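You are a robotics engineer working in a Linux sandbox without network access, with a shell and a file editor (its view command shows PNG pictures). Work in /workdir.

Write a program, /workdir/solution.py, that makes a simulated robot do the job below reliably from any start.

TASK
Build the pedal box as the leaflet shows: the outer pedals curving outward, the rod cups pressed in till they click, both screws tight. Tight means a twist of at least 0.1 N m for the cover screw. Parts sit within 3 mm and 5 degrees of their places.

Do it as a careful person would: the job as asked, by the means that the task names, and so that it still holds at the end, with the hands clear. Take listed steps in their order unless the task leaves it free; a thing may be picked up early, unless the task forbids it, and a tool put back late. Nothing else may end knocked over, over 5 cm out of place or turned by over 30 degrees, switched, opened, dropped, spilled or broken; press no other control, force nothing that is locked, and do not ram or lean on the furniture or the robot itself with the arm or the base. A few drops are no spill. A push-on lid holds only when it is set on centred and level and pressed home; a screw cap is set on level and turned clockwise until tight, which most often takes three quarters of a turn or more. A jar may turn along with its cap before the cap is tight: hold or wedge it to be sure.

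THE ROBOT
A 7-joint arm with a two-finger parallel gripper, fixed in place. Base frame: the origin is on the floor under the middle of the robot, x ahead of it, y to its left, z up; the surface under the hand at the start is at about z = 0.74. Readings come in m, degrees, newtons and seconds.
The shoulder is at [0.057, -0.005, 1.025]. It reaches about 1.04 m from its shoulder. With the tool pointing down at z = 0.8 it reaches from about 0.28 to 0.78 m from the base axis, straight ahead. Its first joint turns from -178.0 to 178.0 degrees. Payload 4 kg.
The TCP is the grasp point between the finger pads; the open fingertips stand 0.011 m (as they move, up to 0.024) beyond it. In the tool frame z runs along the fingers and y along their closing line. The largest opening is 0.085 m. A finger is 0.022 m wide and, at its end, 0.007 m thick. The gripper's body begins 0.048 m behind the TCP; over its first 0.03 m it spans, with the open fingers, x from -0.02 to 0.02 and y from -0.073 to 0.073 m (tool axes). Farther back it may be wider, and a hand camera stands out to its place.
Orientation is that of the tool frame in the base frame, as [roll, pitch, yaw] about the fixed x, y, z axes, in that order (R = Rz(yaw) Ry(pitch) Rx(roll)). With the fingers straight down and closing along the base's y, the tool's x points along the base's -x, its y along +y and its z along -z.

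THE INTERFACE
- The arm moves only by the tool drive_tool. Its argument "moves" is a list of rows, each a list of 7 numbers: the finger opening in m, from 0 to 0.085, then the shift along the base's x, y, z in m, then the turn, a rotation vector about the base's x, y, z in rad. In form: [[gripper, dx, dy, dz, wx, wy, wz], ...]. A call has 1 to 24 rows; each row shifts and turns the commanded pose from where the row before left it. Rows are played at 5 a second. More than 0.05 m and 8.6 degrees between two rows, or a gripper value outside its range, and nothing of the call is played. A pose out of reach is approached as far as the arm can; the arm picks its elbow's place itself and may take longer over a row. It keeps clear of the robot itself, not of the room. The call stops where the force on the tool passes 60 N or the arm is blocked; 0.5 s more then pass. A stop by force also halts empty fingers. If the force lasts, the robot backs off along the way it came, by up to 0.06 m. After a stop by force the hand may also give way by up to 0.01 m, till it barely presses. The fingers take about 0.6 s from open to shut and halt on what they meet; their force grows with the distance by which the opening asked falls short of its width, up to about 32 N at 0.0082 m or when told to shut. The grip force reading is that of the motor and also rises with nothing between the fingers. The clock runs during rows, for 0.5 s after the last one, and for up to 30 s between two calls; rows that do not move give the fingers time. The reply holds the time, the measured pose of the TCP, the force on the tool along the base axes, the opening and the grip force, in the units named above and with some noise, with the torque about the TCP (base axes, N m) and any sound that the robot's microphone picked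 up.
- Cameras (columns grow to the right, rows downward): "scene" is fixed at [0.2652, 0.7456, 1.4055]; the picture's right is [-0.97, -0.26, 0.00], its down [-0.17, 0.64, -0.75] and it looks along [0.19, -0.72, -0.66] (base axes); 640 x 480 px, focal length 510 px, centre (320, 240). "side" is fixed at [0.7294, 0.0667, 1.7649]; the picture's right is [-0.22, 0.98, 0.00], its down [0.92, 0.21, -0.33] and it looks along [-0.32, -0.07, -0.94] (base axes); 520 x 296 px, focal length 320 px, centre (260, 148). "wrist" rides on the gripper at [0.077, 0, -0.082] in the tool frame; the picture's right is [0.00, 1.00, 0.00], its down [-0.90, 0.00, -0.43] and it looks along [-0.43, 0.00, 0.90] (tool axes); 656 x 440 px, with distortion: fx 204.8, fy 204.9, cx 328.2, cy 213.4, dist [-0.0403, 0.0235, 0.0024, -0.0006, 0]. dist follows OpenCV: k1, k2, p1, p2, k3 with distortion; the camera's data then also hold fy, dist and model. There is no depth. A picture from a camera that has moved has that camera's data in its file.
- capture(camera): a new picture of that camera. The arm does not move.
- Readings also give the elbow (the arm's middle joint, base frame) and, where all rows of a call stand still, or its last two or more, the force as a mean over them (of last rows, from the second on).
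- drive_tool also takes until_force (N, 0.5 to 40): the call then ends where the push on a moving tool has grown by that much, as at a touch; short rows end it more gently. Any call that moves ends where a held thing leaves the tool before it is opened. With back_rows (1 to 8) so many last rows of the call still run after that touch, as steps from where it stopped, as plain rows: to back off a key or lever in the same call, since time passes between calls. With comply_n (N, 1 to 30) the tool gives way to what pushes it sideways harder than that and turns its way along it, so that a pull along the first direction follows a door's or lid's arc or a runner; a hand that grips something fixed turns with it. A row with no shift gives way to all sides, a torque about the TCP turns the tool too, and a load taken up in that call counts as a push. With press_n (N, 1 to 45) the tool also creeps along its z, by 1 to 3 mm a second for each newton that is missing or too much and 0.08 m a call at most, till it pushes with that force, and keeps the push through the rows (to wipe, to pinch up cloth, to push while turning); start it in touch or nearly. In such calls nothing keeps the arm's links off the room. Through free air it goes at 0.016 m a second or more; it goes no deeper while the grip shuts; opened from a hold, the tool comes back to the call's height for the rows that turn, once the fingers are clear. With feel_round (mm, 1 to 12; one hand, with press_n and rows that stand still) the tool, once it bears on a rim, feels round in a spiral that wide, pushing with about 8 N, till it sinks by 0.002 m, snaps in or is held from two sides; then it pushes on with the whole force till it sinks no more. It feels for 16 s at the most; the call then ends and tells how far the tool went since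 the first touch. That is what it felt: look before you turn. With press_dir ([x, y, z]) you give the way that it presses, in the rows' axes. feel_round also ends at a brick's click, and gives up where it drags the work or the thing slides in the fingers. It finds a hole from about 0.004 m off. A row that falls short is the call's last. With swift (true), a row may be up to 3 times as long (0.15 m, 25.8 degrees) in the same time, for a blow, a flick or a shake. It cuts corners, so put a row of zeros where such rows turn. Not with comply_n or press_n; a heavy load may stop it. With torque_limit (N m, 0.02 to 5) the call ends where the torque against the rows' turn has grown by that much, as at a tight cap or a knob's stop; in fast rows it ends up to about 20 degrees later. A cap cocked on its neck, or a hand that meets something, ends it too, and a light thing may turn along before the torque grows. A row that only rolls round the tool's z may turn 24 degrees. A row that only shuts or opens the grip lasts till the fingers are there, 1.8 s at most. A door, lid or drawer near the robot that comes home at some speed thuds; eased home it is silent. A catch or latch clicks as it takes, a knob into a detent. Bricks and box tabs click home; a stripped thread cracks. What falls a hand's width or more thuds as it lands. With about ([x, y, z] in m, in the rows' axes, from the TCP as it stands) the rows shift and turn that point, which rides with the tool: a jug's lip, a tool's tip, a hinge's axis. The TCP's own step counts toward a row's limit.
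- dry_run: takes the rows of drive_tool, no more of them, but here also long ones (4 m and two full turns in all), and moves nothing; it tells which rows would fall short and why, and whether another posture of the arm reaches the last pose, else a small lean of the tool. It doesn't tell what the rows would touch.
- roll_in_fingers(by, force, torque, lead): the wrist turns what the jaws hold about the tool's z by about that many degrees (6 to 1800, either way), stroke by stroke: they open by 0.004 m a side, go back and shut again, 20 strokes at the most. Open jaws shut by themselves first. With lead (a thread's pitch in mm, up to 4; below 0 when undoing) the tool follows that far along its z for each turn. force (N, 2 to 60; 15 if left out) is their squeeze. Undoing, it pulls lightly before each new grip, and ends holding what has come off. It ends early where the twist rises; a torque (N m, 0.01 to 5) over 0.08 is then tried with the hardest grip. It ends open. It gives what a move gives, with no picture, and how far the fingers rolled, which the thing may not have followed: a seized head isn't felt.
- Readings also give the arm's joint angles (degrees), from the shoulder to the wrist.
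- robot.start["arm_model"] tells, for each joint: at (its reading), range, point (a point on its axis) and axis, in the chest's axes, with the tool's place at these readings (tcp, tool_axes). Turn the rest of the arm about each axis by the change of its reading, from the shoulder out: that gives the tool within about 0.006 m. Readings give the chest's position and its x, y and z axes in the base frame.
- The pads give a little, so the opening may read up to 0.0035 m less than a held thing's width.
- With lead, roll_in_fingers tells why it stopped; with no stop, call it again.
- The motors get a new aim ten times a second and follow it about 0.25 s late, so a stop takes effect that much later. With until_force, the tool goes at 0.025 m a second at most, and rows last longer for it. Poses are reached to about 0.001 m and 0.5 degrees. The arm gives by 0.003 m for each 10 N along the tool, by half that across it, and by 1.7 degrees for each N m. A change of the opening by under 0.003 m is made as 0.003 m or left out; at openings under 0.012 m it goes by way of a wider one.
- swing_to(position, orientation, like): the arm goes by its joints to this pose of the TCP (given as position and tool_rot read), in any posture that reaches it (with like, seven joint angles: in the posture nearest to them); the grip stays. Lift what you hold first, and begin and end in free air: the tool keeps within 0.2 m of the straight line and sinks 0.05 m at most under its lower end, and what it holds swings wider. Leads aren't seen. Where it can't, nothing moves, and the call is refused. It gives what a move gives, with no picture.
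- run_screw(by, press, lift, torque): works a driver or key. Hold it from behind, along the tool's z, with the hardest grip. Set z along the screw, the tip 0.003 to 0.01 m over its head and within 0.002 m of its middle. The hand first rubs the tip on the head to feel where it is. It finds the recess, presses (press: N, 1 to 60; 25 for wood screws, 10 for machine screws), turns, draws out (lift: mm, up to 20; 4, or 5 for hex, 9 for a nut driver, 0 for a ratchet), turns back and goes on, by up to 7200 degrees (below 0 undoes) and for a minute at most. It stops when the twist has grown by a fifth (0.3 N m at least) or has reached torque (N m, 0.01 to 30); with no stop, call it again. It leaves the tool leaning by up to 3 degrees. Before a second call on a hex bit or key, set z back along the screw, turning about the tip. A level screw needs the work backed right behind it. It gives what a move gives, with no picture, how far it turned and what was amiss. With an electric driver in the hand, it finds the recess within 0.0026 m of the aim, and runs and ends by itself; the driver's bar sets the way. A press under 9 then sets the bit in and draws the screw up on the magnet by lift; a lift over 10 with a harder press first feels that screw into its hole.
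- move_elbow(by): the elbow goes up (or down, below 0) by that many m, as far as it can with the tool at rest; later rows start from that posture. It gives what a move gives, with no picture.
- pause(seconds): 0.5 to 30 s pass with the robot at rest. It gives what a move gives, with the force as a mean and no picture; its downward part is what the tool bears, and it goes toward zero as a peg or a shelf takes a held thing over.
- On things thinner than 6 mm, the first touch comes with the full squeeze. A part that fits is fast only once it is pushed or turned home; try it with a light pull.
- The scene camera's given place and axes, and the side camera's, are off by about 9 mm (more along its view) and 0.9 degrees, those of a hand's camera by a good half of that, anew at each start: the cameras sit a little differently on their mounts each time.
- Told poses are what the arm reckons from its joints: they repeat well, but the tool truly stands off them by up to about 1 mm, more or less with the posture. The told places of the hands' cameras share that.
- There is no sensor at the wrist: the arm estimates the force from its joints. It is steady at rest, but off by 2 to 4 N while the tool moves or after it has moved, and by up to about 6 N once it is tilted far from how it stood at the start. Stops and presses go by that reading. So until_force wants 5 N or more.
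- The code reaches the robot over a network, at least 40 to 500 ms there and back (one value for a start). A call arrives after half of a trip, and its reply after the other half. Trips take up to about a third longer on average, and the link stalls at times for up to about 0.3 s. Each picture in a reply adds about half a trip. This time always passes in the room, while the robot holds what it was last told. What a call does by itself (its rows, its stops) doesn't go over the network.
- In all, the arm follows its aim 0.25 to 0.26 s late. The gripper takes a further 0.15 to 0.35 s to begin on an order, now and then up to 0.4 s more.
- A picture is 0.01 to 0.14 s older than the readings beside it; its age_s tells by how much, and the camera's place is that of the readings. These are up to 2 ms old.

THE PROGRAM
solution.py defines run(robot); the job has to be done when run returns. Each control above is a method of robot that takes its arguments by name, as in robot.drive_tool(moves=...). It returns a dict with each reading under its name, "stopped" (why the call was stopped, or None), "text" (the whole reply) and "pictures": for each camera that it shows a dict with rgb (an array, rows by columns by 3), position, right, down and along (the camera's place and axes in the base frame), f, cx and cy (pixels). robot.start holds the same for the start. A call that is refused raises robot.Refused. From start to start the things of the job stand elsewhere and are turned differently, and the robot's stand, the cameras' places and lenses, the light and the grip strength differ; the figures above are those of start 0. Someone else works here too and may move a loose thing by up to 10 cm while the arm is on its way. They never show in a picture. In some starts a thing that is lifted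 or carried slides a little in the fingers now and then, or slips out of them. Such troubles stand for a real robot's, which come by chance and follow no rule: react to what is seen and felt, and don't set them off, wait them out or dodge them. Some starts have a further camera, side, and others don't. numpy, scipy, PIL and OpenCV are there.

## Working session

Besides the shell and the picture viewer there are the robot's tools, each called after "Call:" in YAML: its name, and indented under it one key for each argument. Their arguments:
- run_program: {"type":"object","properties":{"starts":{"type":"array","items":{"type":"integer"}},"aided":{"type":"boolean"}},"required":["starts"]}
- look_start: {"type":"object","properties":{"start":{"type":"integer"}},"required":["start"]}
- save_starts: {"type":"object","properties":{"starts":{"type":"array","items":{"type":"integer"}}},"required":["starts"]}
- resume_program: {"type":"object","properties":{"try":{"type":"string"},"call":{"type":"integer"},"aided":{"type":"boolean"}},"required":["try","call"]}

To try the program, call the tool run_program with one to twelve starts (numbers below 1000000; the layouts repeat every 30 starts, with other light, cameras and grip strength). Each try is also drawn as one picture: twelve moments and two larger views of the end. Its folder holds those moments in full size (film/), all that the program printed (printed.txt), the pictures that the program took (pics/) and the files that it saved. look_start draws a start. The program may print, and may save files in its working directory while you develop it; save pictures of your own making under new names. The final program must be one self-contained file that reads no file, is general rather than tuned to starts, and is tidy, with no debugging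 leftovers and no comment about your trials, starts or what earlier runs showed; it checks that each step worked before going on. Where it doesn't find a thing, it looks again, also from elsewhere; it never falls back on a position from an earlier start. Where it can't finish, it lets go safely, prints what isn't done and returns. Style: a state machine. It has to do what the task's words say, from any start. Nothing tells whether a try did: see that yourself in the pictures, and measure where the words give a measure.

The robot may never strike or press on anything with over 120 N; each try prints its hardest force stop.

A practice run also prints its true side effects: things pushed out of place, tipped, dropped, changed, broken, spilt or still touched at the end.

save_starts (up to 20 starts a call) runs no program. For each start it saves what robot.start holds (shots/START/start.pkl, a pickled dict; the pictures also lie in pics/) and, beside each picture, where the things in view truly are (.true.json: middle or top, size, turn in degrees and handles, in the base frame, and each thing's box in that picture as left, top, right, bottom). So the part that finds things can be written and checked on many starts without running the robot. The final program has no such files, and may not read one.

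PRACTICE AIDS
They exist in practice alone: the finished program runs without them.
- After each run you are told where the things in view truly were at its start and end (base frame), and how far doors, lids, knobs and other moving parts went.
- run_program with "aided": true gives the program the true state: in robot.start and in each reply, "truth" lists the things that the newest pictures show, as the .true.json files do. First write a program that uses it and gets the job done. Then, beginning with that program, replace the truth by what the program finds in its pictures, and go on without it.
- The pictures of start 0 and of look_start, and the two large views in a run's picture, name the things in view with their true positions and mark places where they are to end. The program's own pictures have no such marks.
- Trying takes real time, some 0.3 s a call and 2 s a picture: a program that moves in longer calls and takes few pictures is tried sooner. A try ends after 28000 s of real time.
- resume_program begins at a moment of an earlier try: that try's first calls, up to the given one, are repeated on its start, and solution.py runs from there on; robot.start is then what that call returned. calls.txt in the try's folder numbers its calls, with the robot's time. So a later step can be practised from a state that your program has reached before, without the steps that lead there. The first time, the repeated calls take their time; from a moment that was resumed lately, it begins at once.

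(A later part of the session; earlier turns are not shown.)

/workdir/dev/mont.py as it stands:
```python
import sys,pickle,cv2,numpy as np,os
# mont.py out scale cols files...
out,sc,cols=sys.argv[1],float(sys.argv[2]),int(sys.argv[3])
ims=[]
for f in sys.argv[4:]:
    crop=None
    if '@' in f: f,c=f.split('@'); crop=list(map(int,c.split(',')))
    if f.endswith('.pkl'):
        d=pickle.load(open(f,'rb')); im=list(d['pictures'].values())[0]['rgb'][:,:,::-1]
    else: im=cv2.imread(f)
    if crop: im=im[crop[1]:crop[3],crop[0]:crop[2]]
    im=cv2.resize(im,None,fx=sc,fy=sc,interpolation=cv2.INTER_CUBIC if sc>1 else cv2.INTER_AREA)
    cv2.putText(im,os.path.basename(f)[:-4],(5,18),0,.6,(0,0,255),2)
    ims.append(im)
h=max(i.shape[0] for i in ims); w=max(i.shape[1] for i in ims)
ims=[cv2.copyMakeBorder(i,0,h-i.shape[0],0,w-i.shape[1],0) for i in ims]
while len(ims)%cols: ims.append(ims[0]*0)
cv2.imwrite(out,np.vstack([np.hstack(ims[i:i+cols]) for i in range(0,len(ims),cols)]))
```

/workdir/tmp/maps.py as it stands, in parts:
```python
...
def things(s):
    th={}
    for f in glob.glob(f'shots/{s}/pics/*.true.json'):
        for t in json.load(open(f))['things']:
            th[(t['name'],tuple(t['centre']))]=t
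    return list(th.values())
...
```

View /workdir/tmp/a.png

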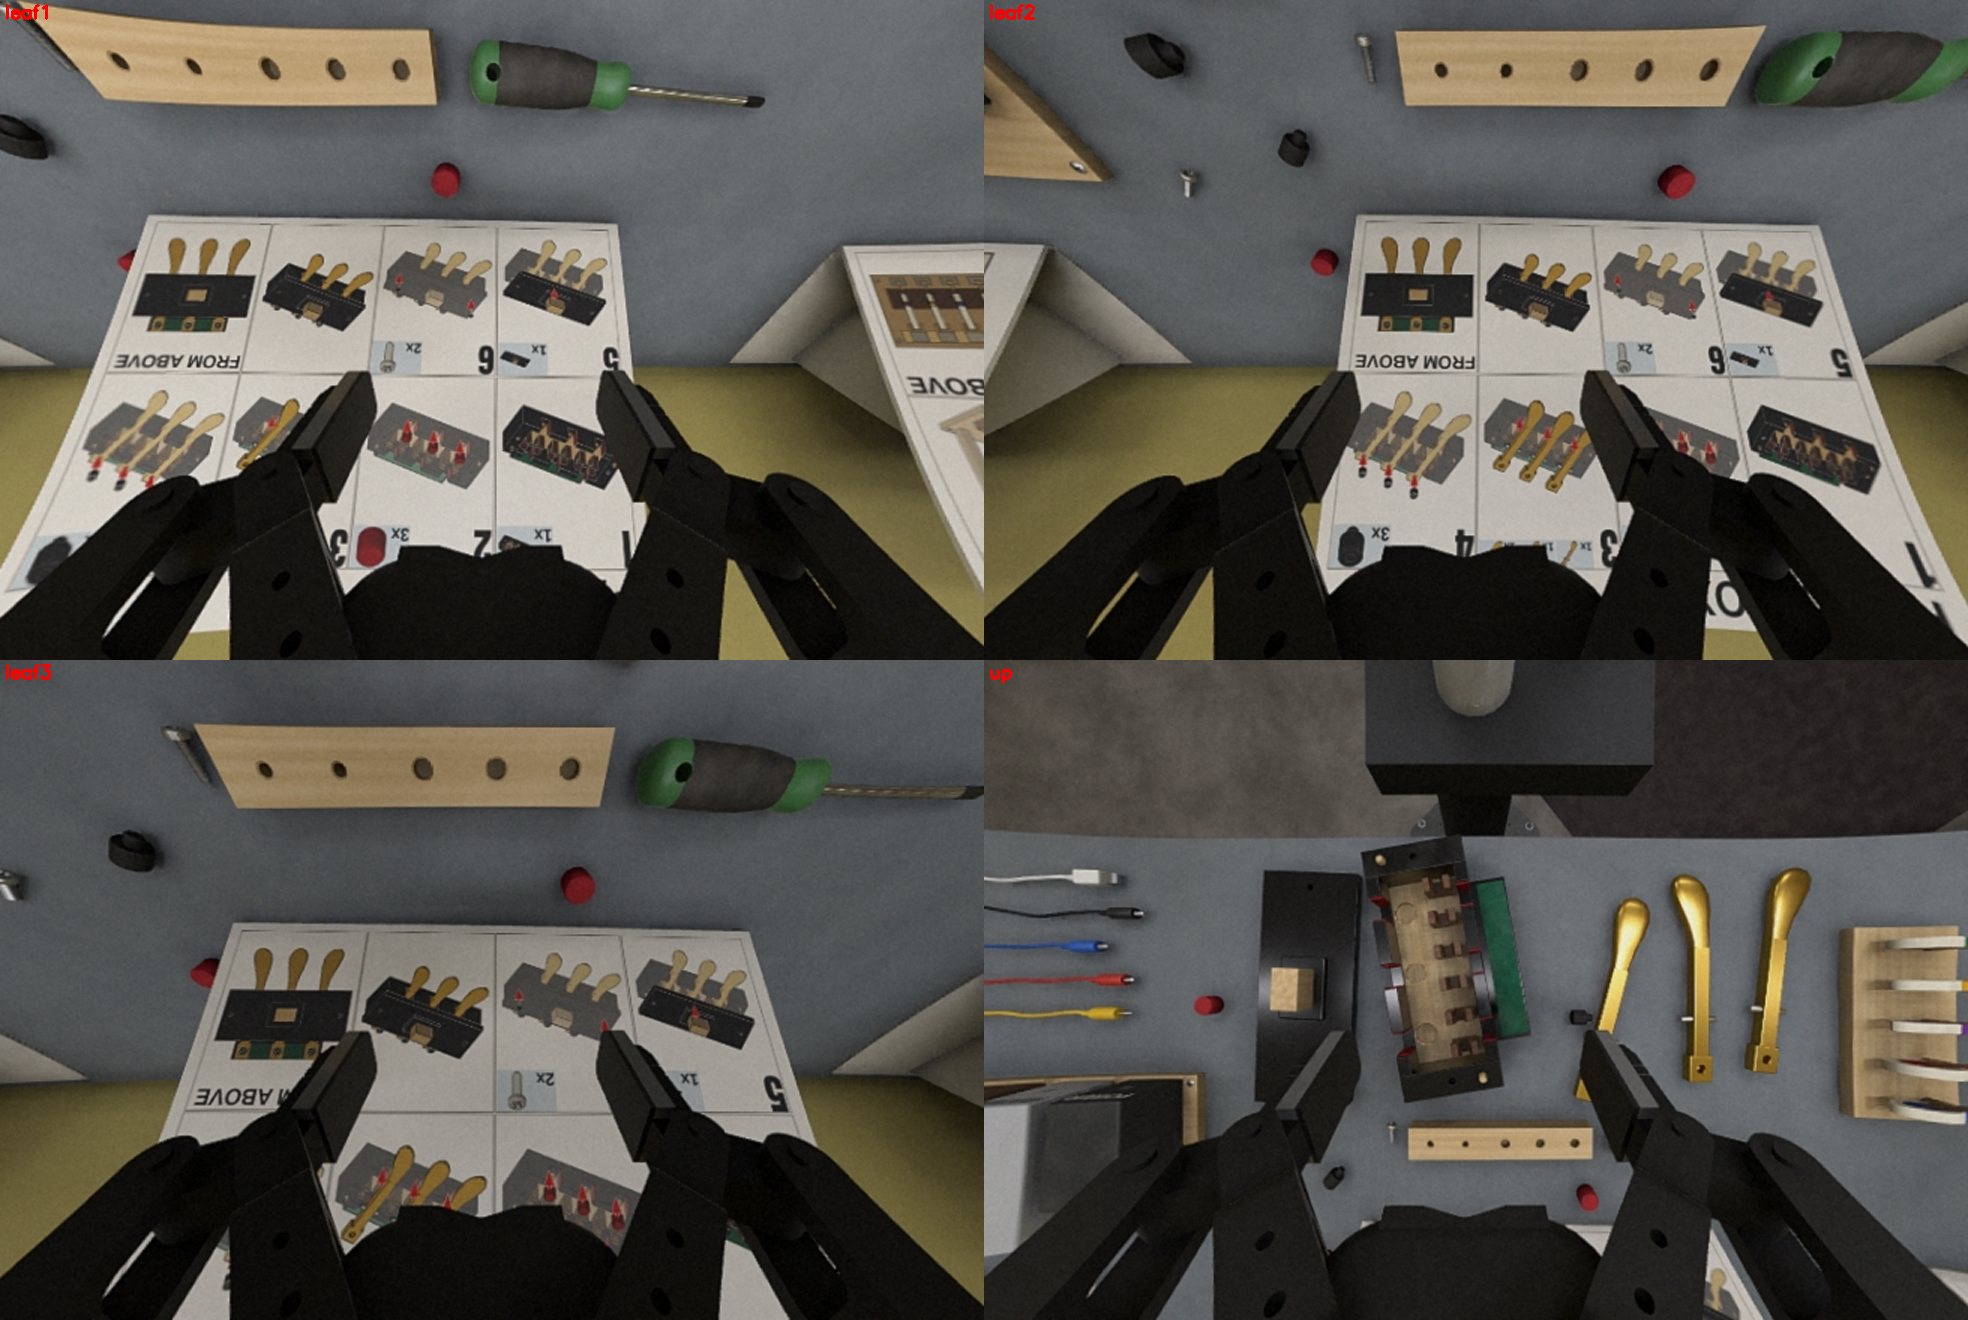

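View /workdir/tmp/b.png

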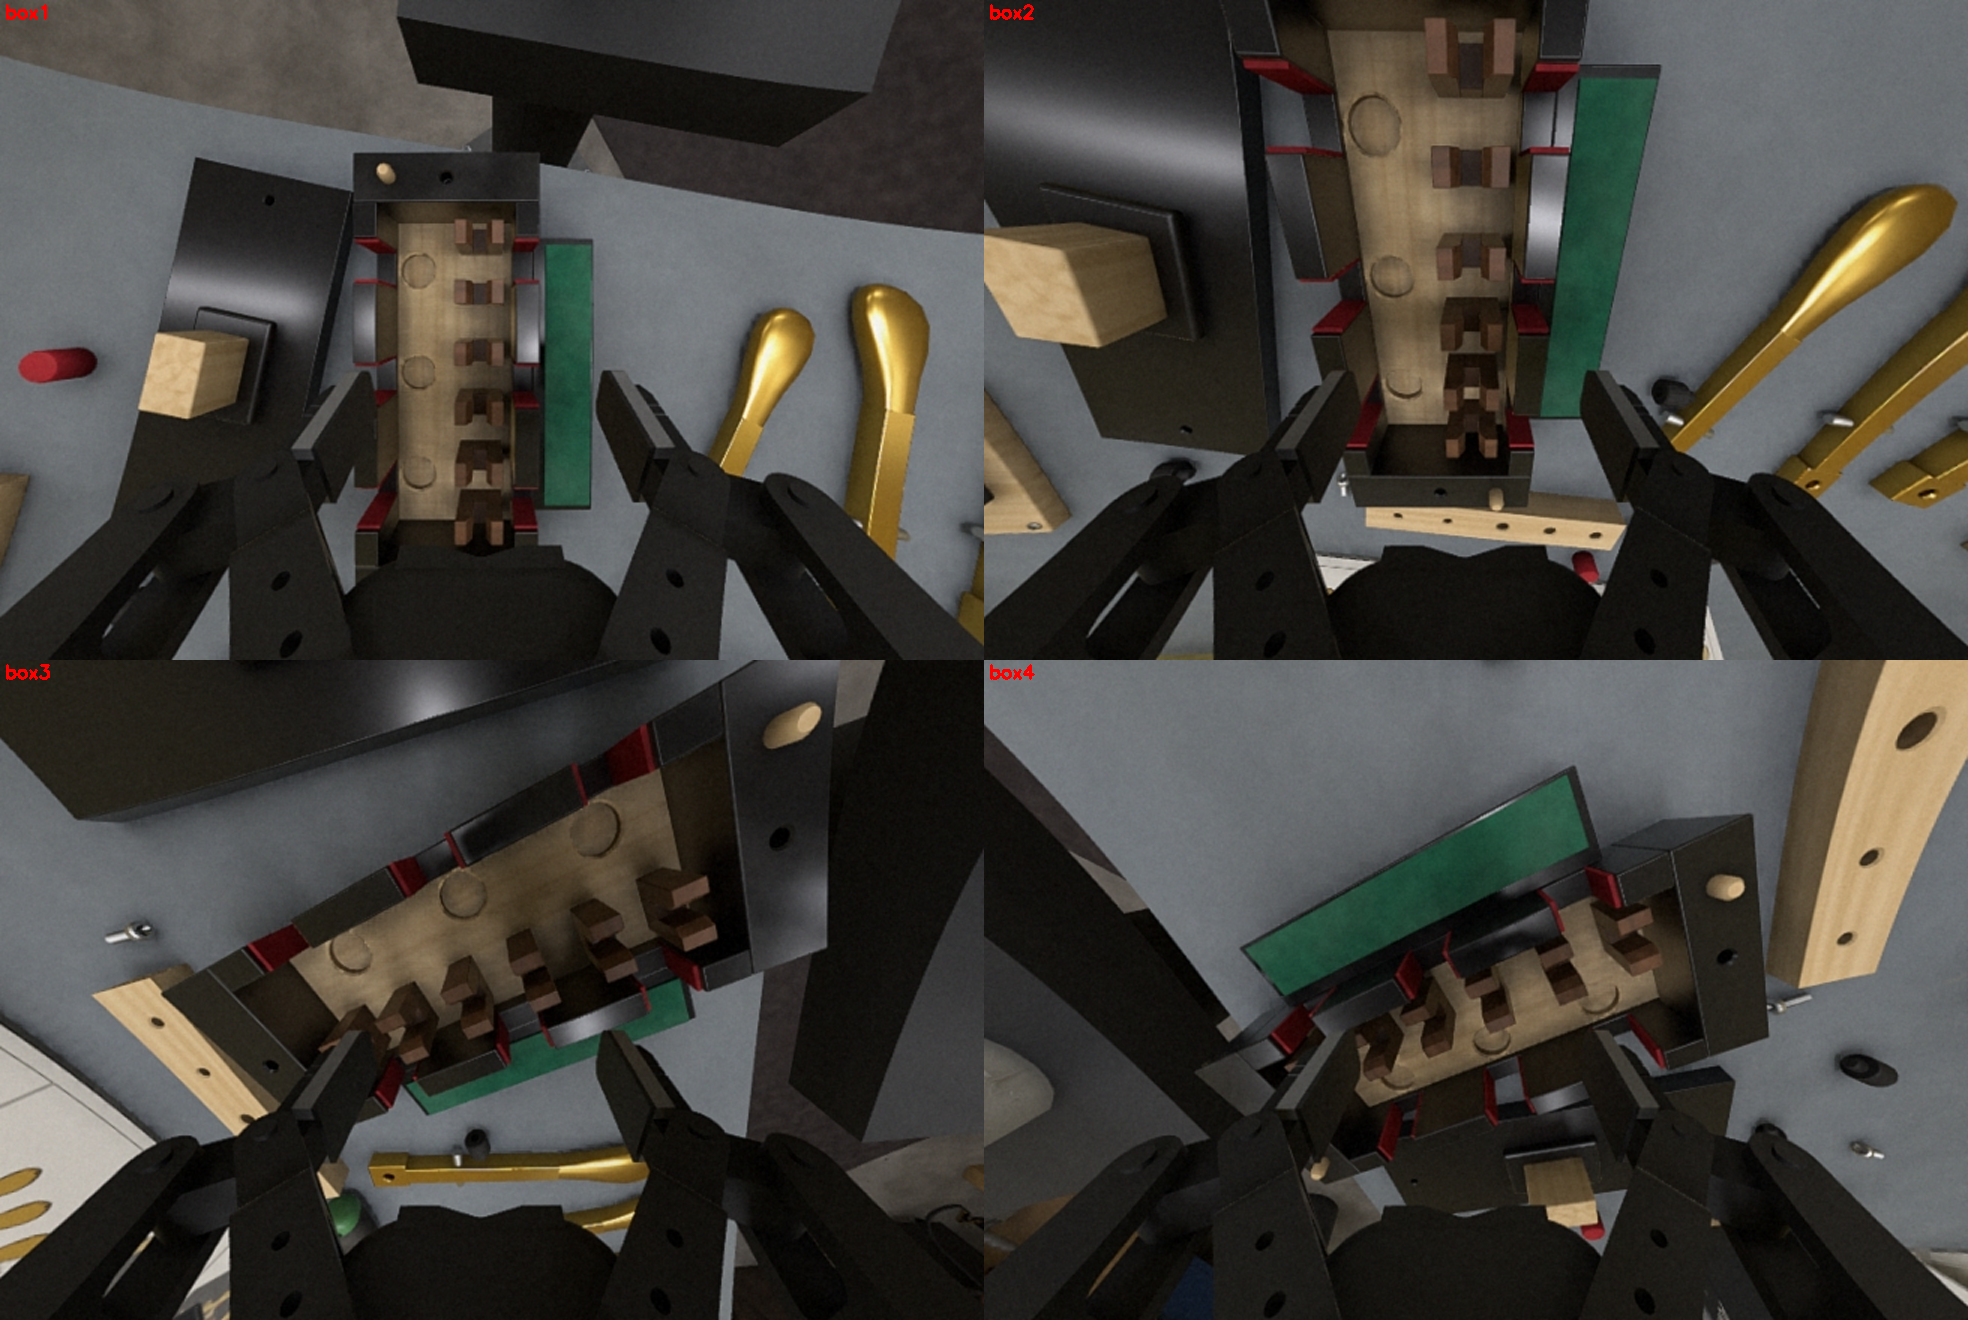

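```bash
cd /workdir; R=runs/003_start0; python3 dev/mont.py tmp/a.png 1.5 2 $R/{cov,cup,scr,drv,ped,ped2}.pkl; python3 - <<'E'
import pickle,cv2
d=pickle.load(open('/workdir/runs/003_start0/leaf2.pkl','rb'));im=d['pictures']['wrist']['rgb'][:,:,::-1]
cv2.imwrite('/workdir/tmp/b.png',cv2.resize(im[140:385,215:620][::-1,::-1],None,fx=4,fy=4,interpolation=cv2.INTER_CUBIC))
E
```

```text
(no output)
```

View /workdir/tmp/a.png

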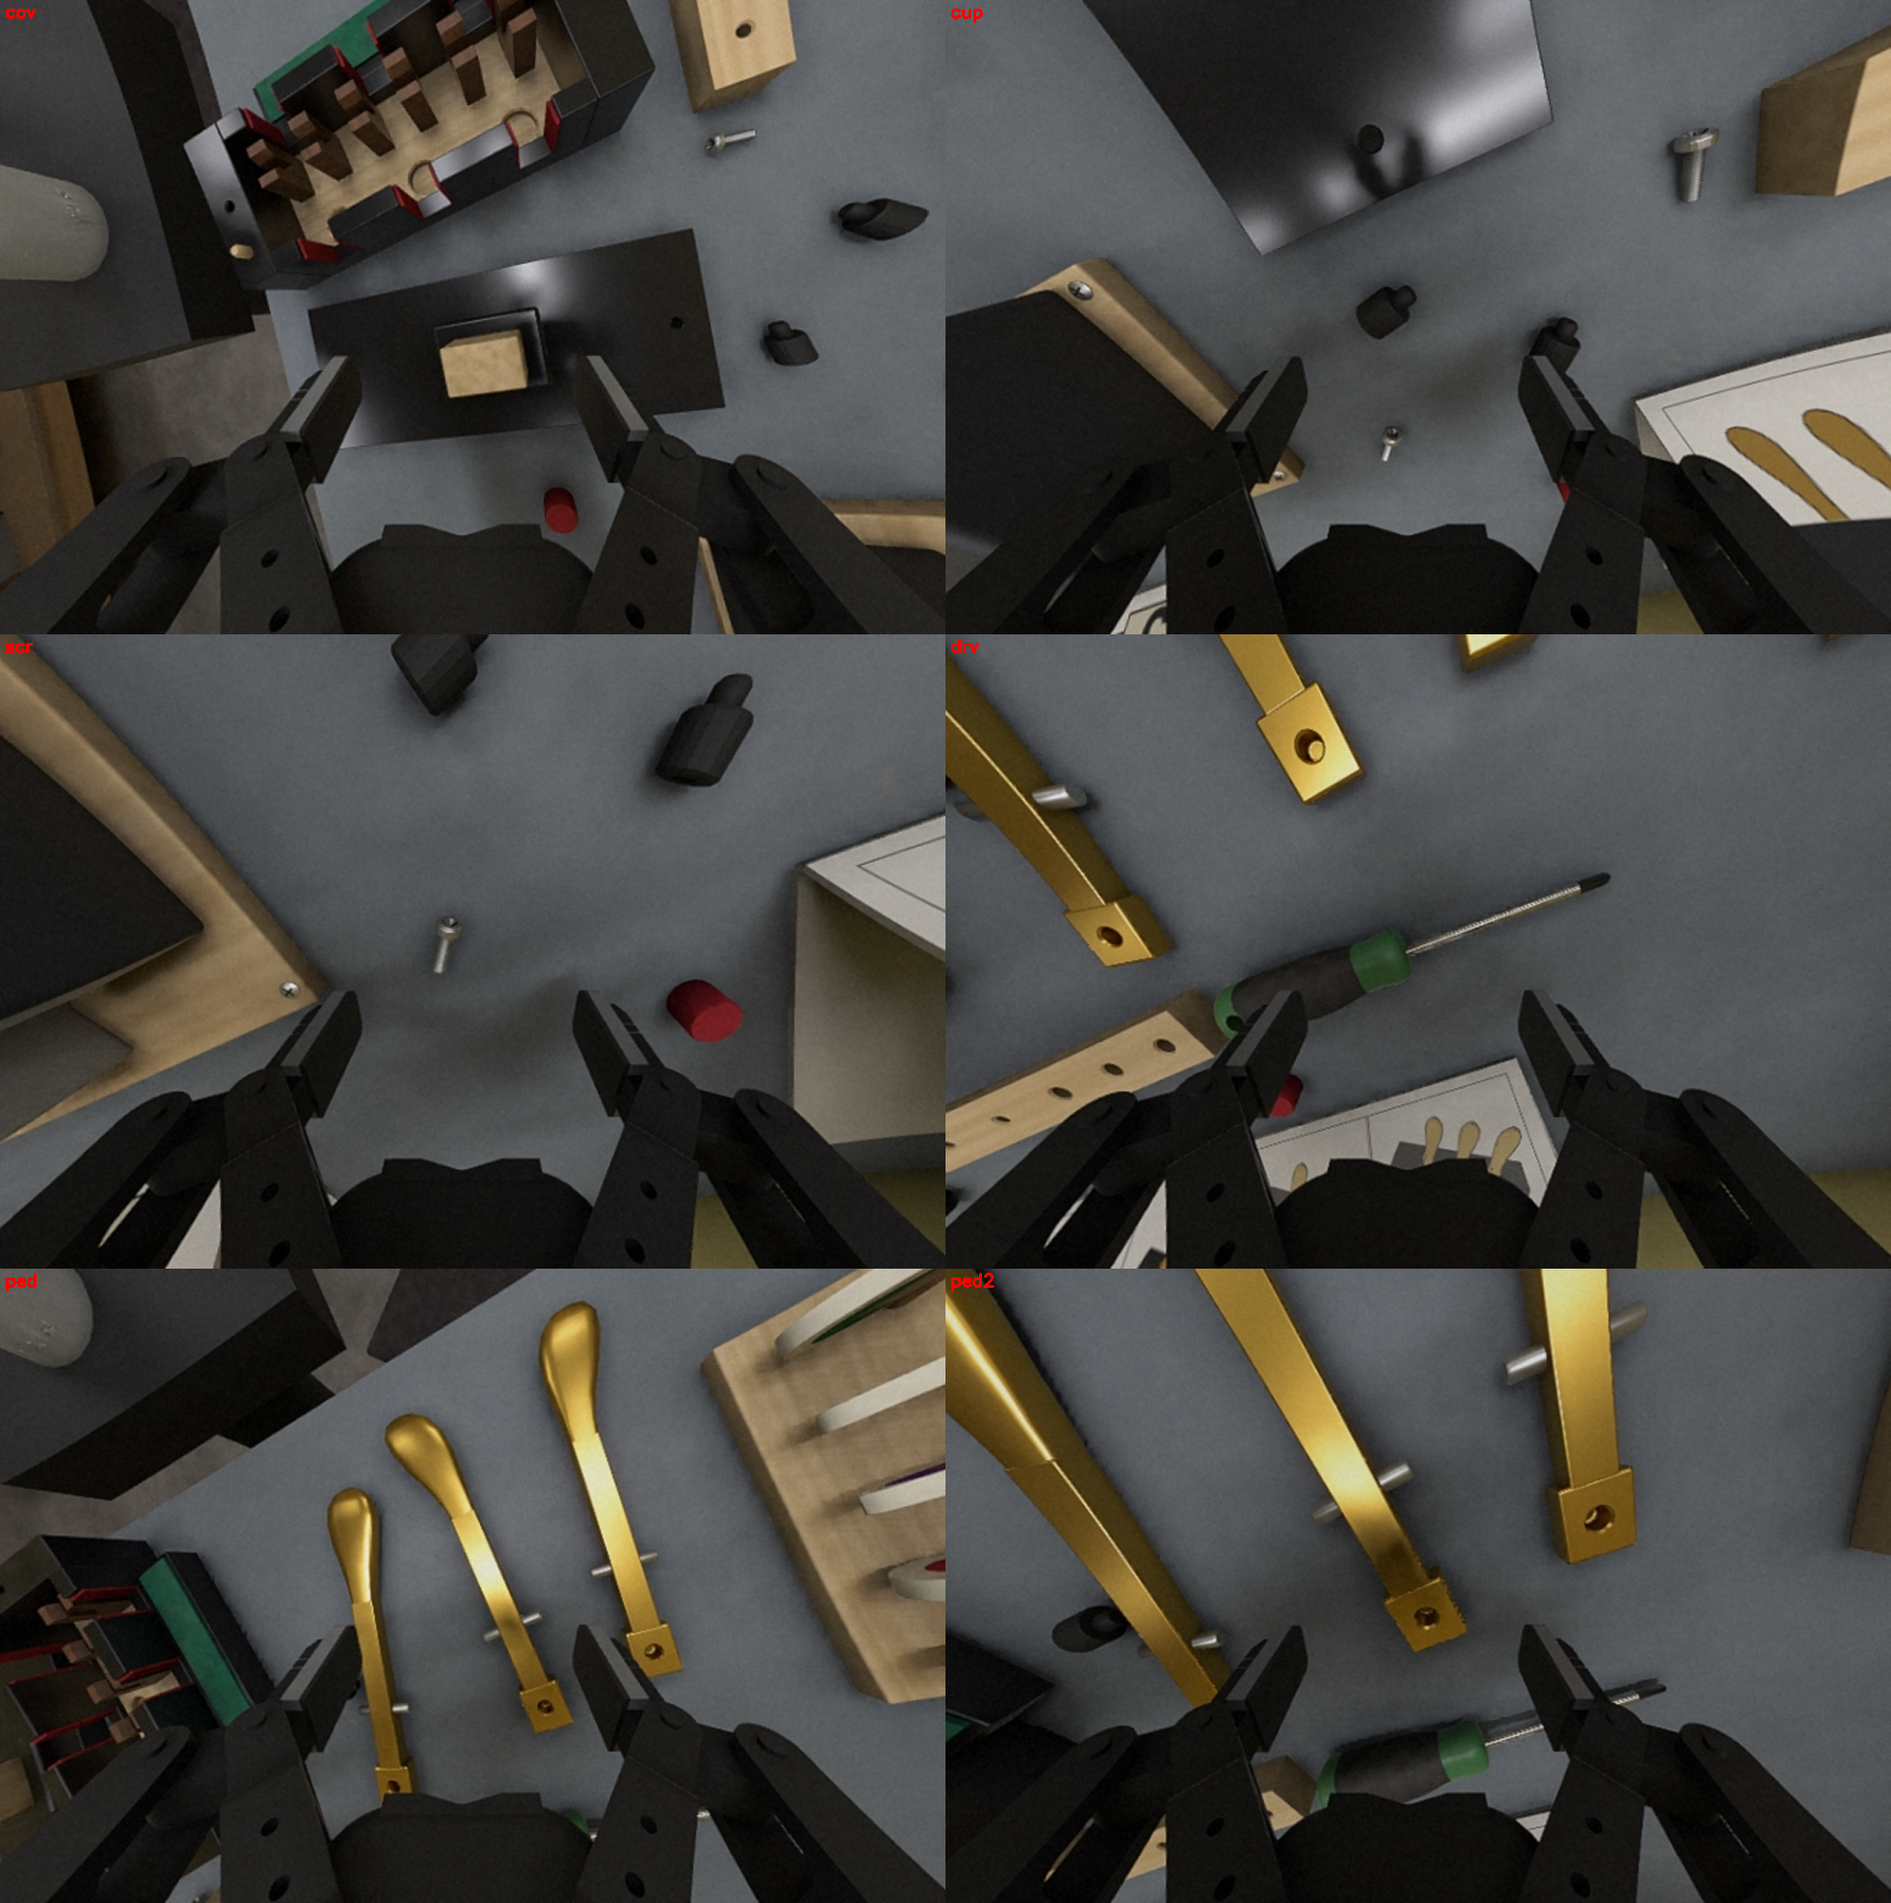

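View /workdir/tmp/b.png

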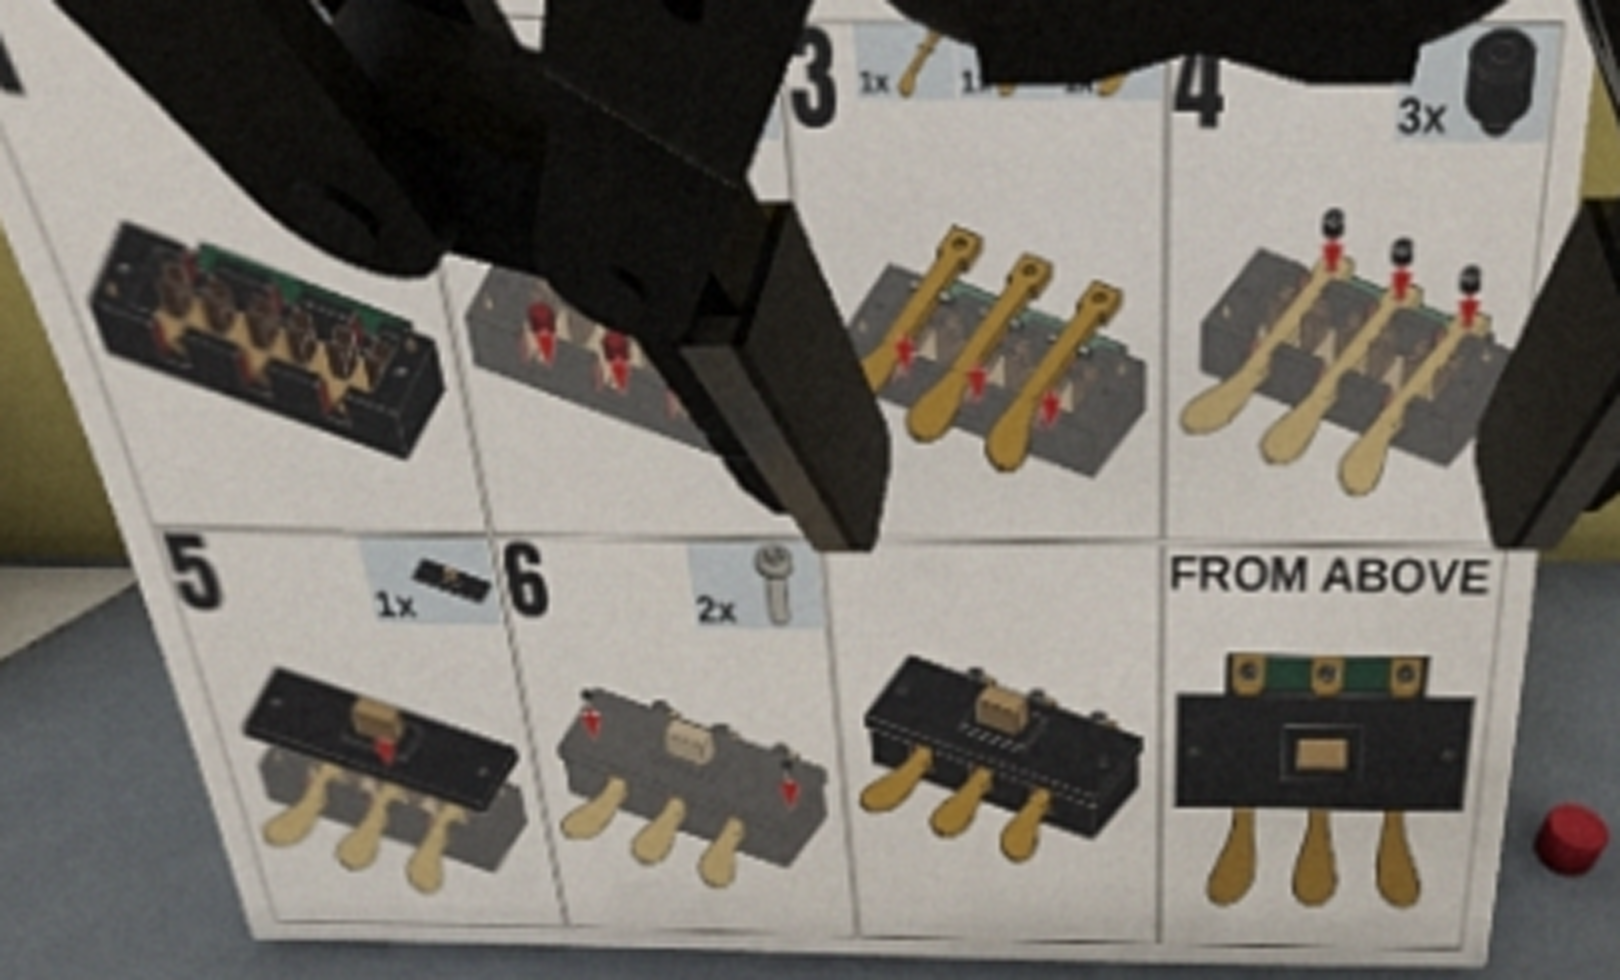

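```bash
cd /workdir
python3 - <<'E'
import pickle,numpy as np
from scipy.spatial.transform import Rotation as Rot
np.set_printoptions(precision=4,suppress=True)
for s in (0,17):
    m=pickle.load(open(f'/workdir/shots/{s}/start.pkl','rb'))['arm_model']
    P=np.array(m['point']+[m['tcp']]);A=np.array(m['axis']);T=np.array(m['tool_axes'])
    for j in range(7):
        R=Rot.from_rotvec(-np.radians(m['at'][j])*A[j]/np.linalg.norm(A[j])).as_matrix()
        P[j+1:]=(P[j+1:]-P[j])@R.T+P[j];A[j+1:]=A[j+1:]@R.T;T=T@R.T
    print(np.hstack([P[:7],A]),P[7],T,m['at'])
E
cat runs/003_start0/calls.txt | head -12
```

```text
[[ 0.06    0.     -0.1284  0.      0.      1.    ]
 [ 0.06   -0.0054  0.     -0.0001  1.      0.    ]
 [ 0.06   -0.0118  0.2103 -0.      0.     -1.    ]
 [ 0.06   -0.0055  0.4208  0.      1.      0.    ]
 [ 0.06    0.0009  0.6292 -0.0001 -0.0001 -1.    ]
 [ 0.06    0.0011  0.7351 -0.      1.     -0.    ]
 [ 0.0601  0.0013  0.9025 -0.0001 -0.0001 -1.    ]] [0.0601 0.0013 1.0446] [[-1.     -0.      0.0001]
 [ 0.     -1.      0.0001]
 [ 0.0001  0.0001  1.    ]] [-30.05, 24.78, -68.73, 83.08, 23.02, 87.61, 142.26]
[[ 0.06    0.     -0.1284  0.      0.      1.    ]
 [ 0.06   -0.0054  0.     -0.0001  1.      0.    ]
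 [ 0.06   -0.0117  0.2104 -0.0001  0.     -1.    ]
 [ 0.06   -0.0054  0.4208  0.      1.     -0.    ]
 [ 0.06    0.001   0.6292  0.     -0.0001 -1.    ]
 [ 0.0601  0.0012  0.7352 -0.0001  1.     -0.0001]
 [ 0.0601  0.0013  0.9026  0.0001 -0.0001 -1.    ]] [0.06   0.0013 1.0447] [[-1.     -0.0002 -0.0001]
 [ 0.0002 -1.      0.0001]
 [-0.0001  0.0001  1.    ]] [75.57, 14.73, -4.34, 84.73, 1.17, 80.66, 100.23]
1 1.3 s drive_tool
2 3.5 s drive_tool
3 3.6 s capture
4 5.5 s drive_tool
5 5.7 s capture
6 7.3 s drive_tool
7 7.4 s capture
8 9.8 s drive_tool
9 10.0 s capture
10 11.7 s drive_tool
11 11.8 s capture
12 13.5 s drive_tool
```

```bash
cd /workdir; cat > dev/m0_base.py <<'E'
import math

import cv2
import numpy as np
from scipy import ndimage, optimize
from scipy.spatial.transform import Rotation

TABLE = 0.74
X, Y, Z = np.eye(3)


# ---------------------------------------------------------------- geometry

def unit(v):
    v = np.asarray(v, float)
    return v / np.linalg.norm(v, axis=-1, keepdims=True)


def rot(axis, degrees):
    return Rotation.from_rotvec(unit(axis) * math.radians(degrees)).as_matrix()


def pose(p=(0, 0, 0), R=np.eye(3)):
    T = np.eye(4)
    T[:3, :3], T[:3, 3] = R, p
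    return T


def flat_pose(x, y, yaw, z=TABLE):
    return pose((x, y, z), rot(Z, yaw))


def inv(T):
    return pose(-T[:3, :3].T @ T[:3, 3], T[:3, :3].T)


def apply(T, points):
    return np.asarray(points, float) @ T[:3, :3].T + T[:3, 3]


def shifted(T, by):
    return pose(T[:3, 3] + by, T[:3, :3])


def twist_pose(v):
    """Pose from a shift (first three numbers) and a rotation vector."""
    return pose(v[:3], Rotation.from_rotvec(v[3:]).as_matrix())


def turn_between(A, B):
    """Rotation vector, in base axes, that turns the axes of A into those of B."""
    return Rotation.from_matrix(B[:3, :3] @ A[:3, :3].T).as_rotvec()


def heading(v):
    return math.degrees(math.atan2(v[1], v[0]))


def level(degrees):
    return np.array([math.cos(math.radians(degrees)), math.sin(math.radians(degrees)), 0.0])


def hand_axes(yaw, lean=0.0):
    """Tool axes that point down, with the camera behind the hand as seen along `yaw`.
    A positive lean swings the fingertips ahead, which lowers the camera."""
    return rot(Z, yaw) @ rot(Y, -lean) @ np.diag([-1.0, 1.0, -1.0])


# ---------------------------------------------------------------- arm kinematics

class Kinematics:
    """The arm as shoulder, elbow and wrist; good enough to choose among postures."""

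    def __init__(self, start):
        model = start["arm_model"]
        points = np.array(model["point"] + [model["tcp"]]) + start["chest position"]
        self.limits = np.array(model["range"], float)
        self.shoulder = np.array([points[0, 0], points[0, 1], points[1, 2]])
        self.upper = np.linalg.norm(points[3] - points[1])
        self.fore = np.linalg.norm(points[5] - points[3])
        self.hand = np.linalg.norm(points[7] - points[5])

    @staticmethod
    def _turns(axis, angles):
        c, s = np.cos(angles), np.sin(angles)
        i, j = (0, 1) if axis == "z" else (2, 0)
        R = np.tile(np.eye(3), (len(angles), 1, 1))
        R[:, i, i], R[:, i, j], R[:, j, i], R[:, j, j] = c, -s, s, c
        return R

    def forward(self, q):
        """Elbows, wrists, TCPs and tool axes for rows of joint angles."""
        q = np.radians(np.atleast_2d(q))
        R = self._turns("z", q[:, 0]) @ self._turns("y", q[:, 1])
        elbow = self.shoulder + self.upper * R[:, :, 2]
        R = R @ self._turns("z", -q[:, 2]) @ self._turns("y", q[:, 3])
        wrist = elbow + self.fore * R[:, :, 2]
        R = R @ self._turns("z", -q[:, 4]) @ self._turns("y", q[:, 5]) @ self._turns("z", -q[:, 6])
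        return elbow, wrist, wrist + self.hand * R[:, :, 2], R * [-1, -1, 1]

    def postures(self, T, swivel=np.radians(np.arange(-70, 71, 10))):
        """Joint angles that reach T, one row for each swivel of the elbow away from straight up."""
        wrist = T[:3, 3] - self.hand * T[:3, 2]
        span = np.linalg.norm(wrist - self.shoulder)
        a, b = self.upper, self.fore
        if not abs(a - b) < span < a + b:
            return None
        along = (wrist - self.shoulder) / span
        up = unit(Z - along * along[2])
        side = np.cross(along, up)
        cos = (a * a + span * span - b * b) / (2 * a * span)
        u = cos * along + math.sqrt(1 - cos * cos) * (np.outer(np.cos(swivel), up) + np.outer(np.sin(swivel), side))
        q = np.zeros((len(swivel), 7))
        q[:, 0], q[:, 1] = np.arctan2(u[:, 1], u[:, 0]), np.arccos(u[:, 2])
        R = self._turns("z", q[:, 0]) @ self._turns("y", q[:, 1])
        f = np.einsum("nji,nj->ni", R, (along * span - a * u) / b)
        q[:, 2], q[:, 3] = -np.arctan2(f[:, 1], f[:, 0]), np.arccos(f[:, 2].clip(-1, 1))
        R = R @ self._turns("z", -q[:, 2]) @ self._turns("y", q[:, 3])
        M = R.transpose(0, 2, 1) @ (T[:3, :3] * [-1, -1, 1])
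        q[:, 4] = -np.arctan2(M[:, 1, 2], M[:, 0, 2])
        q[:, 5] = np.arccos(M[:, 2, 2].clip(-1, 1))
        q[:, 6] = -np.arctan2(M[:, 2, 1], -M[:, 2, 0])
        return np.degrees(q)

    def best(self, *poses):
        """The least strained posture that serves all the poses: (cost, angles at the first), or None."""
        rows = [self.postures(T) for T in poses]
        if any(q is None for q in rows):
            return None
        q = np.array(rows)
        room = np.minimum(q - self.limits[:, 0], self.limits[:, 1] - q)
        room[:, :, 3] = np.minimum(room[:, :, 3], q[:, :, 3] - 12)
        room = np.minimum(room.min(axis=2), q[:, :, 5] - 5).min(axis=0)
        room[np.abs(q - q[0]).max(axis=(0, 2)) > 100] = -1
        swivel = np.linspace(-1, 1, q.shape[1])
        cost = np.where(room > 4, 1.5 * swivel ** 2 + 2 * (np.maximum(0, 25 - room) / 20) ** 2, np.inf)
        k = int(np.argmin(cost))
        return (float(cost[k]), q[0, k]) if np.isfinite(cost[k]) else None

E
cat > dev/ex.py <<'E'
import pickle, time
MOUNT = pose((0.077,0,-0.082), np.array([[0,1,0],[-0.9021,0,-0.4315],[-0.4315,0,0.9021]]).T)
def Tof(r): return pose(r['position'], Rotation.from_euler('xyz', r['tool_rot'], degrees=True).as_matrix())
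class Ex:
    def __init__(s, robot):
        s.r=robot; s.last=robot.start; s.T=Tof(s.last); s.g=0.085
        s.k=Kinematics(robot.start if 'arm_model' in robot.start else pickle.load(open('/workdir/shots/0/start.pkl','rb')))
    def go(s,T=None,g=None,step=0.04,ang=7.5,hold=0,**kw):
        T=s.T if T is None else T
        if g is not None: s.g=g
        rv=turn_between(s.T,T); d=T[:3,3]-s.T[:3,3]
        n=max(1,int(np.ceil(max(np.linalg.norm(d)/step,np.degrees(np.linalg.norm(rv))/ang))))
        rows=[[s.g,*(d/n),*(rv/n)]]*n+[[s.g,0,0,0,0,0,0]]*hold
        for i in range(0,len(rows),24):
            s.last=s.r.drive_tool(moves=[list(map(float,x)) for x in rows[i:i+24]],**kw)
            if s.last['stopped']: print('STOP',s.last['stopped']); break
        s.T=T
        if s.last['stopped'] or np.linalg.norm(Tof(s.last)[:3,3]-T[:3,3])>0.006 or 'press_n' in kw: s.T=Tof(s.last)
        return s.last
    def swing(s,T):
        b=s.k.best(T)
        if b is None: print('no ik'); return None
        try: s.last=s.r.swing_to(position=T[:3,3].tolist(),orientation=Rotation.from_matrix(T[:3,:3]).as_euler('xyz',degrees=True).tolist(),like=b[1].tolist())
        except s.r.Refused as e: print('refused',e); return None
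        s.T=T
        s.want=b[1]
        return s.last
    def err(s,T=None):
        T=s.T if T is None else T
        M=Tof(s.last); return np.round((M[:3,3]-T[:3,3])*1000,1),np.round(np.degrees(turn_between(T,M)),2)
    def show(s,tag=''):
        r=s.last
        extra=[l for l in r['text'].split('\n') if l.split(':')[0] not in ('time','position','tool_rot','ft_force','torque','gripper_width','finger_force','joint angles','elbow','chest position','chest axes',"joints allow a turn about the tool's z of")]
        print(tag,r['time'],r['position'],r['tool_rot'],'F',r['ft_force'],'M',r['torque'],'w',r['gripper_width'],r['finger_force'],extra)
    def snap(s,name,cam='wrist'):
        r=s.r.capture(camera=cam); r['arm']=s.last
        pickle.dump(r,open(f'{name}.pkl','wb'))
        return r
def cam_view(p,yaw,pitch=0):
    "tool pose with the camera at p, looking down, pitched ahead by pitch"
    R=hand_axes(yaw,pitch-25.56); return pose(np.array(p)-R@MOUNT[:3,3],R)
E
cat > dev/e2.py <<'E'
def run(robot):
    a=Ex(robot)
    def view(n,T,sw=True):
        t0=a.last['time']
        r=a.swing(T) if sw else a.go(T)
        if r is None: print(n,'skipped'); return
        e=a.err(); r=a.snap(n)
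        print(n,round(a.last['time']-t0,1),*e,a.last['joint angles'],np.round(a.want),a.last['stopped'])
    for i,yaw in enumerate((0,-60,-120,-180,100,50)):
        view(f'cal{i}',pose([0.535,0.13,0.93],hand_axes(yaw)))
    a.show()
    for i,(x,y,yaw,pit) in enumerate([(0.5,0.13,0,0),(0.5,-0.1,0,0),(0.5,0.35,0,0),(0.5,0.13,-90,0),(0.45,0.13,0,40),(0.45,0.13,-90,50),(0.45,0.2,90,50)]):
        view(f'ov{i}',cam_view([x,y,1.03],yaw,pit))
    a.swing(pose([0.5,0.13,0.93],hand_axes(0)))
    for i,(x,y,yaw,pit) in enumerate([(0.5,0.13,0,10),(0.5,0.05,0,10),(0.5,0.21,0,10),(0.44,0.13,0,30),(0.55,0.13,0,5),(0.53,0.2,-90,20),(0.53,0.1,-90,20),(0.53,0.3,-90,30),(0.53,0.06,90,20),(0.53,0.16,90,20),(0.6,0.13,170,40)]):
        view(f'box{i}',cam_view([x,y,0.945],yaw,pit))
    a.swing(pose([0.5,0.3,0.93],hand_axes(0)))
    for i,(x,y,z,yaw,pit) in enumerate([(0.5,0.33,.9,0,10),(0.57,0.36,.88,0,10),(0.43,0.36,.88,0,10),(0.52,0.42,.9,-90,20),(0.6,0.40,.87,-90,25),(0.44,0.42,.88,-90,25)]):
        view(f'ped{i}',cam_view([x,y,z],yaw,pit))
    a.swing(pose([0.5,0.0,0.93],hand_axes(0)))
    for i,(x,y,z,yaw,pit) in enumerate([(0.42,-0.14,.94,0,10),(0.42,-0.14,.94,-60,10),(0.35,-0.08,.93,-50,30),(0.38,0.04,.87,0,10),(0.38,0.1,.87,0,10),(0.38,0.15,.87,-90,20),(0.4,0.08,.87,-90,20),(0.63,0.13,.93,0,10),(0.6,0.13,.93,0,30)]):
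        view(f'oth{i}',cam_view([x,y,z],yaw,pit))
    print(robot.dry_run(moves=[[0.085,0.5,0,0,0,0,0]]))
E
cat dev/m0_base.py dev/ex.py dev/e2.py > solution.py
python3 - <<'E'
import sys,pickle; sys.path.insert(0,'/workdir/dev')
exec(open('/workdir/dev/m0_base.py').read()); exec(open('/workdir/dev/ex.py').read())
np.set_printoptions(precision=4,suppress=True)
for s in (0,1,2,17):
    d=pickle.load(open(f'/workdir/shots/{s}/start.pkl','rb'));k=Kinematics(d);T=Tof(d)
    print(k.forward(d['joint angles'])[2],d['position'],k.best(T),d['joint angles'])
    p=d['pictures']['wrist'];C=pose(p['position'],np.array([p['right'],p['down'],p['along']]).T)
    print((inv(T)@C)[:3].ravel(),p['f'],p['cx'],p['cy'],p['dist'])
E
```

```text
[[0.4612 0.1044 1.084 ]] [0.4479, 0.1037, 1.0892] (0.12244897959183662, array([-24.7366,  17.7956, -54.963 ,  84.6075,  14.5456,  85.1124,
       149.8383])) [-30.0, 24.8, -68.7, 83.1, 23.0, 87.6, 142.3]
[ 0.0027 -0.9021 -0.4315  0.0767  1.      0.0027  0.0009  0.      0.0003
 -0.4315  0.9021 -0.081 ] 204.8 328.2 213.4 [-0.0403  0.0235  0.0024 -0.0006  0.    ]
[[ 0.5128 -0.0667  1.0162]] [0.526, -0.07, 1.0074] (0.27551020408163274, array([  23.8377,   31.7495,   53.8315,   83.2714,  -25.7985,   77.8641,
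       -148.5627])) [34.6, 43.9, 84.1, 84.9, -43.7, 89.5, -132.2]
[ 0.0001 -0.9025 -0.4307  0.0768  1.     -0.0005  0.0016  0.0005 -0.0016
 -0.4307  0.9025 -0.0808] 204.8 328.2 213.4 [-0.0403  0.0235  0.0024 -0.0006  0.    ]
[[0.4755 0.0231 1.057 ]] [0.4596, 0.0218, 1.0653] (0.3396099425749919, array([-44.7093,  23.6057, -70.0528,  88.5747,  21.9937,  83.3333,
       153.5805])) [-45.8, 41.9, -94.4, 87.0, 41.8, 95.0, 134.4]
[ 0.0008 -0.9026 -0.4304  0.0771  1.      0.0008  0.0001 -0.      0.0002
 -0.4304  0.9026 -0.0808] 204.8 328.2 213.4 [-0.0403  0.0235  0.0024 -0.0006  0.    ]
[[0.1412 0.4087 1.0715]] [0.1392, 0.4079, 1.0709] (0.0, array([ 79.0237,  14.5584,   0.    ,  84.9555,   0.0196,  80.5842,
       101.1731])) [75.6, 14.7, -4.3, 84.7, 1.2, 80.7, 100.2]
[-0.0006 -0.9026 -0.4304  0.0772  1.     -0.001   0.0009  0.     -0.0012
 -0.4304  0.9026 -0.081 ] 204.8 328.2 213.4 [-0.0403  0.0235  0.0024 -0.0006  0.    ]
```

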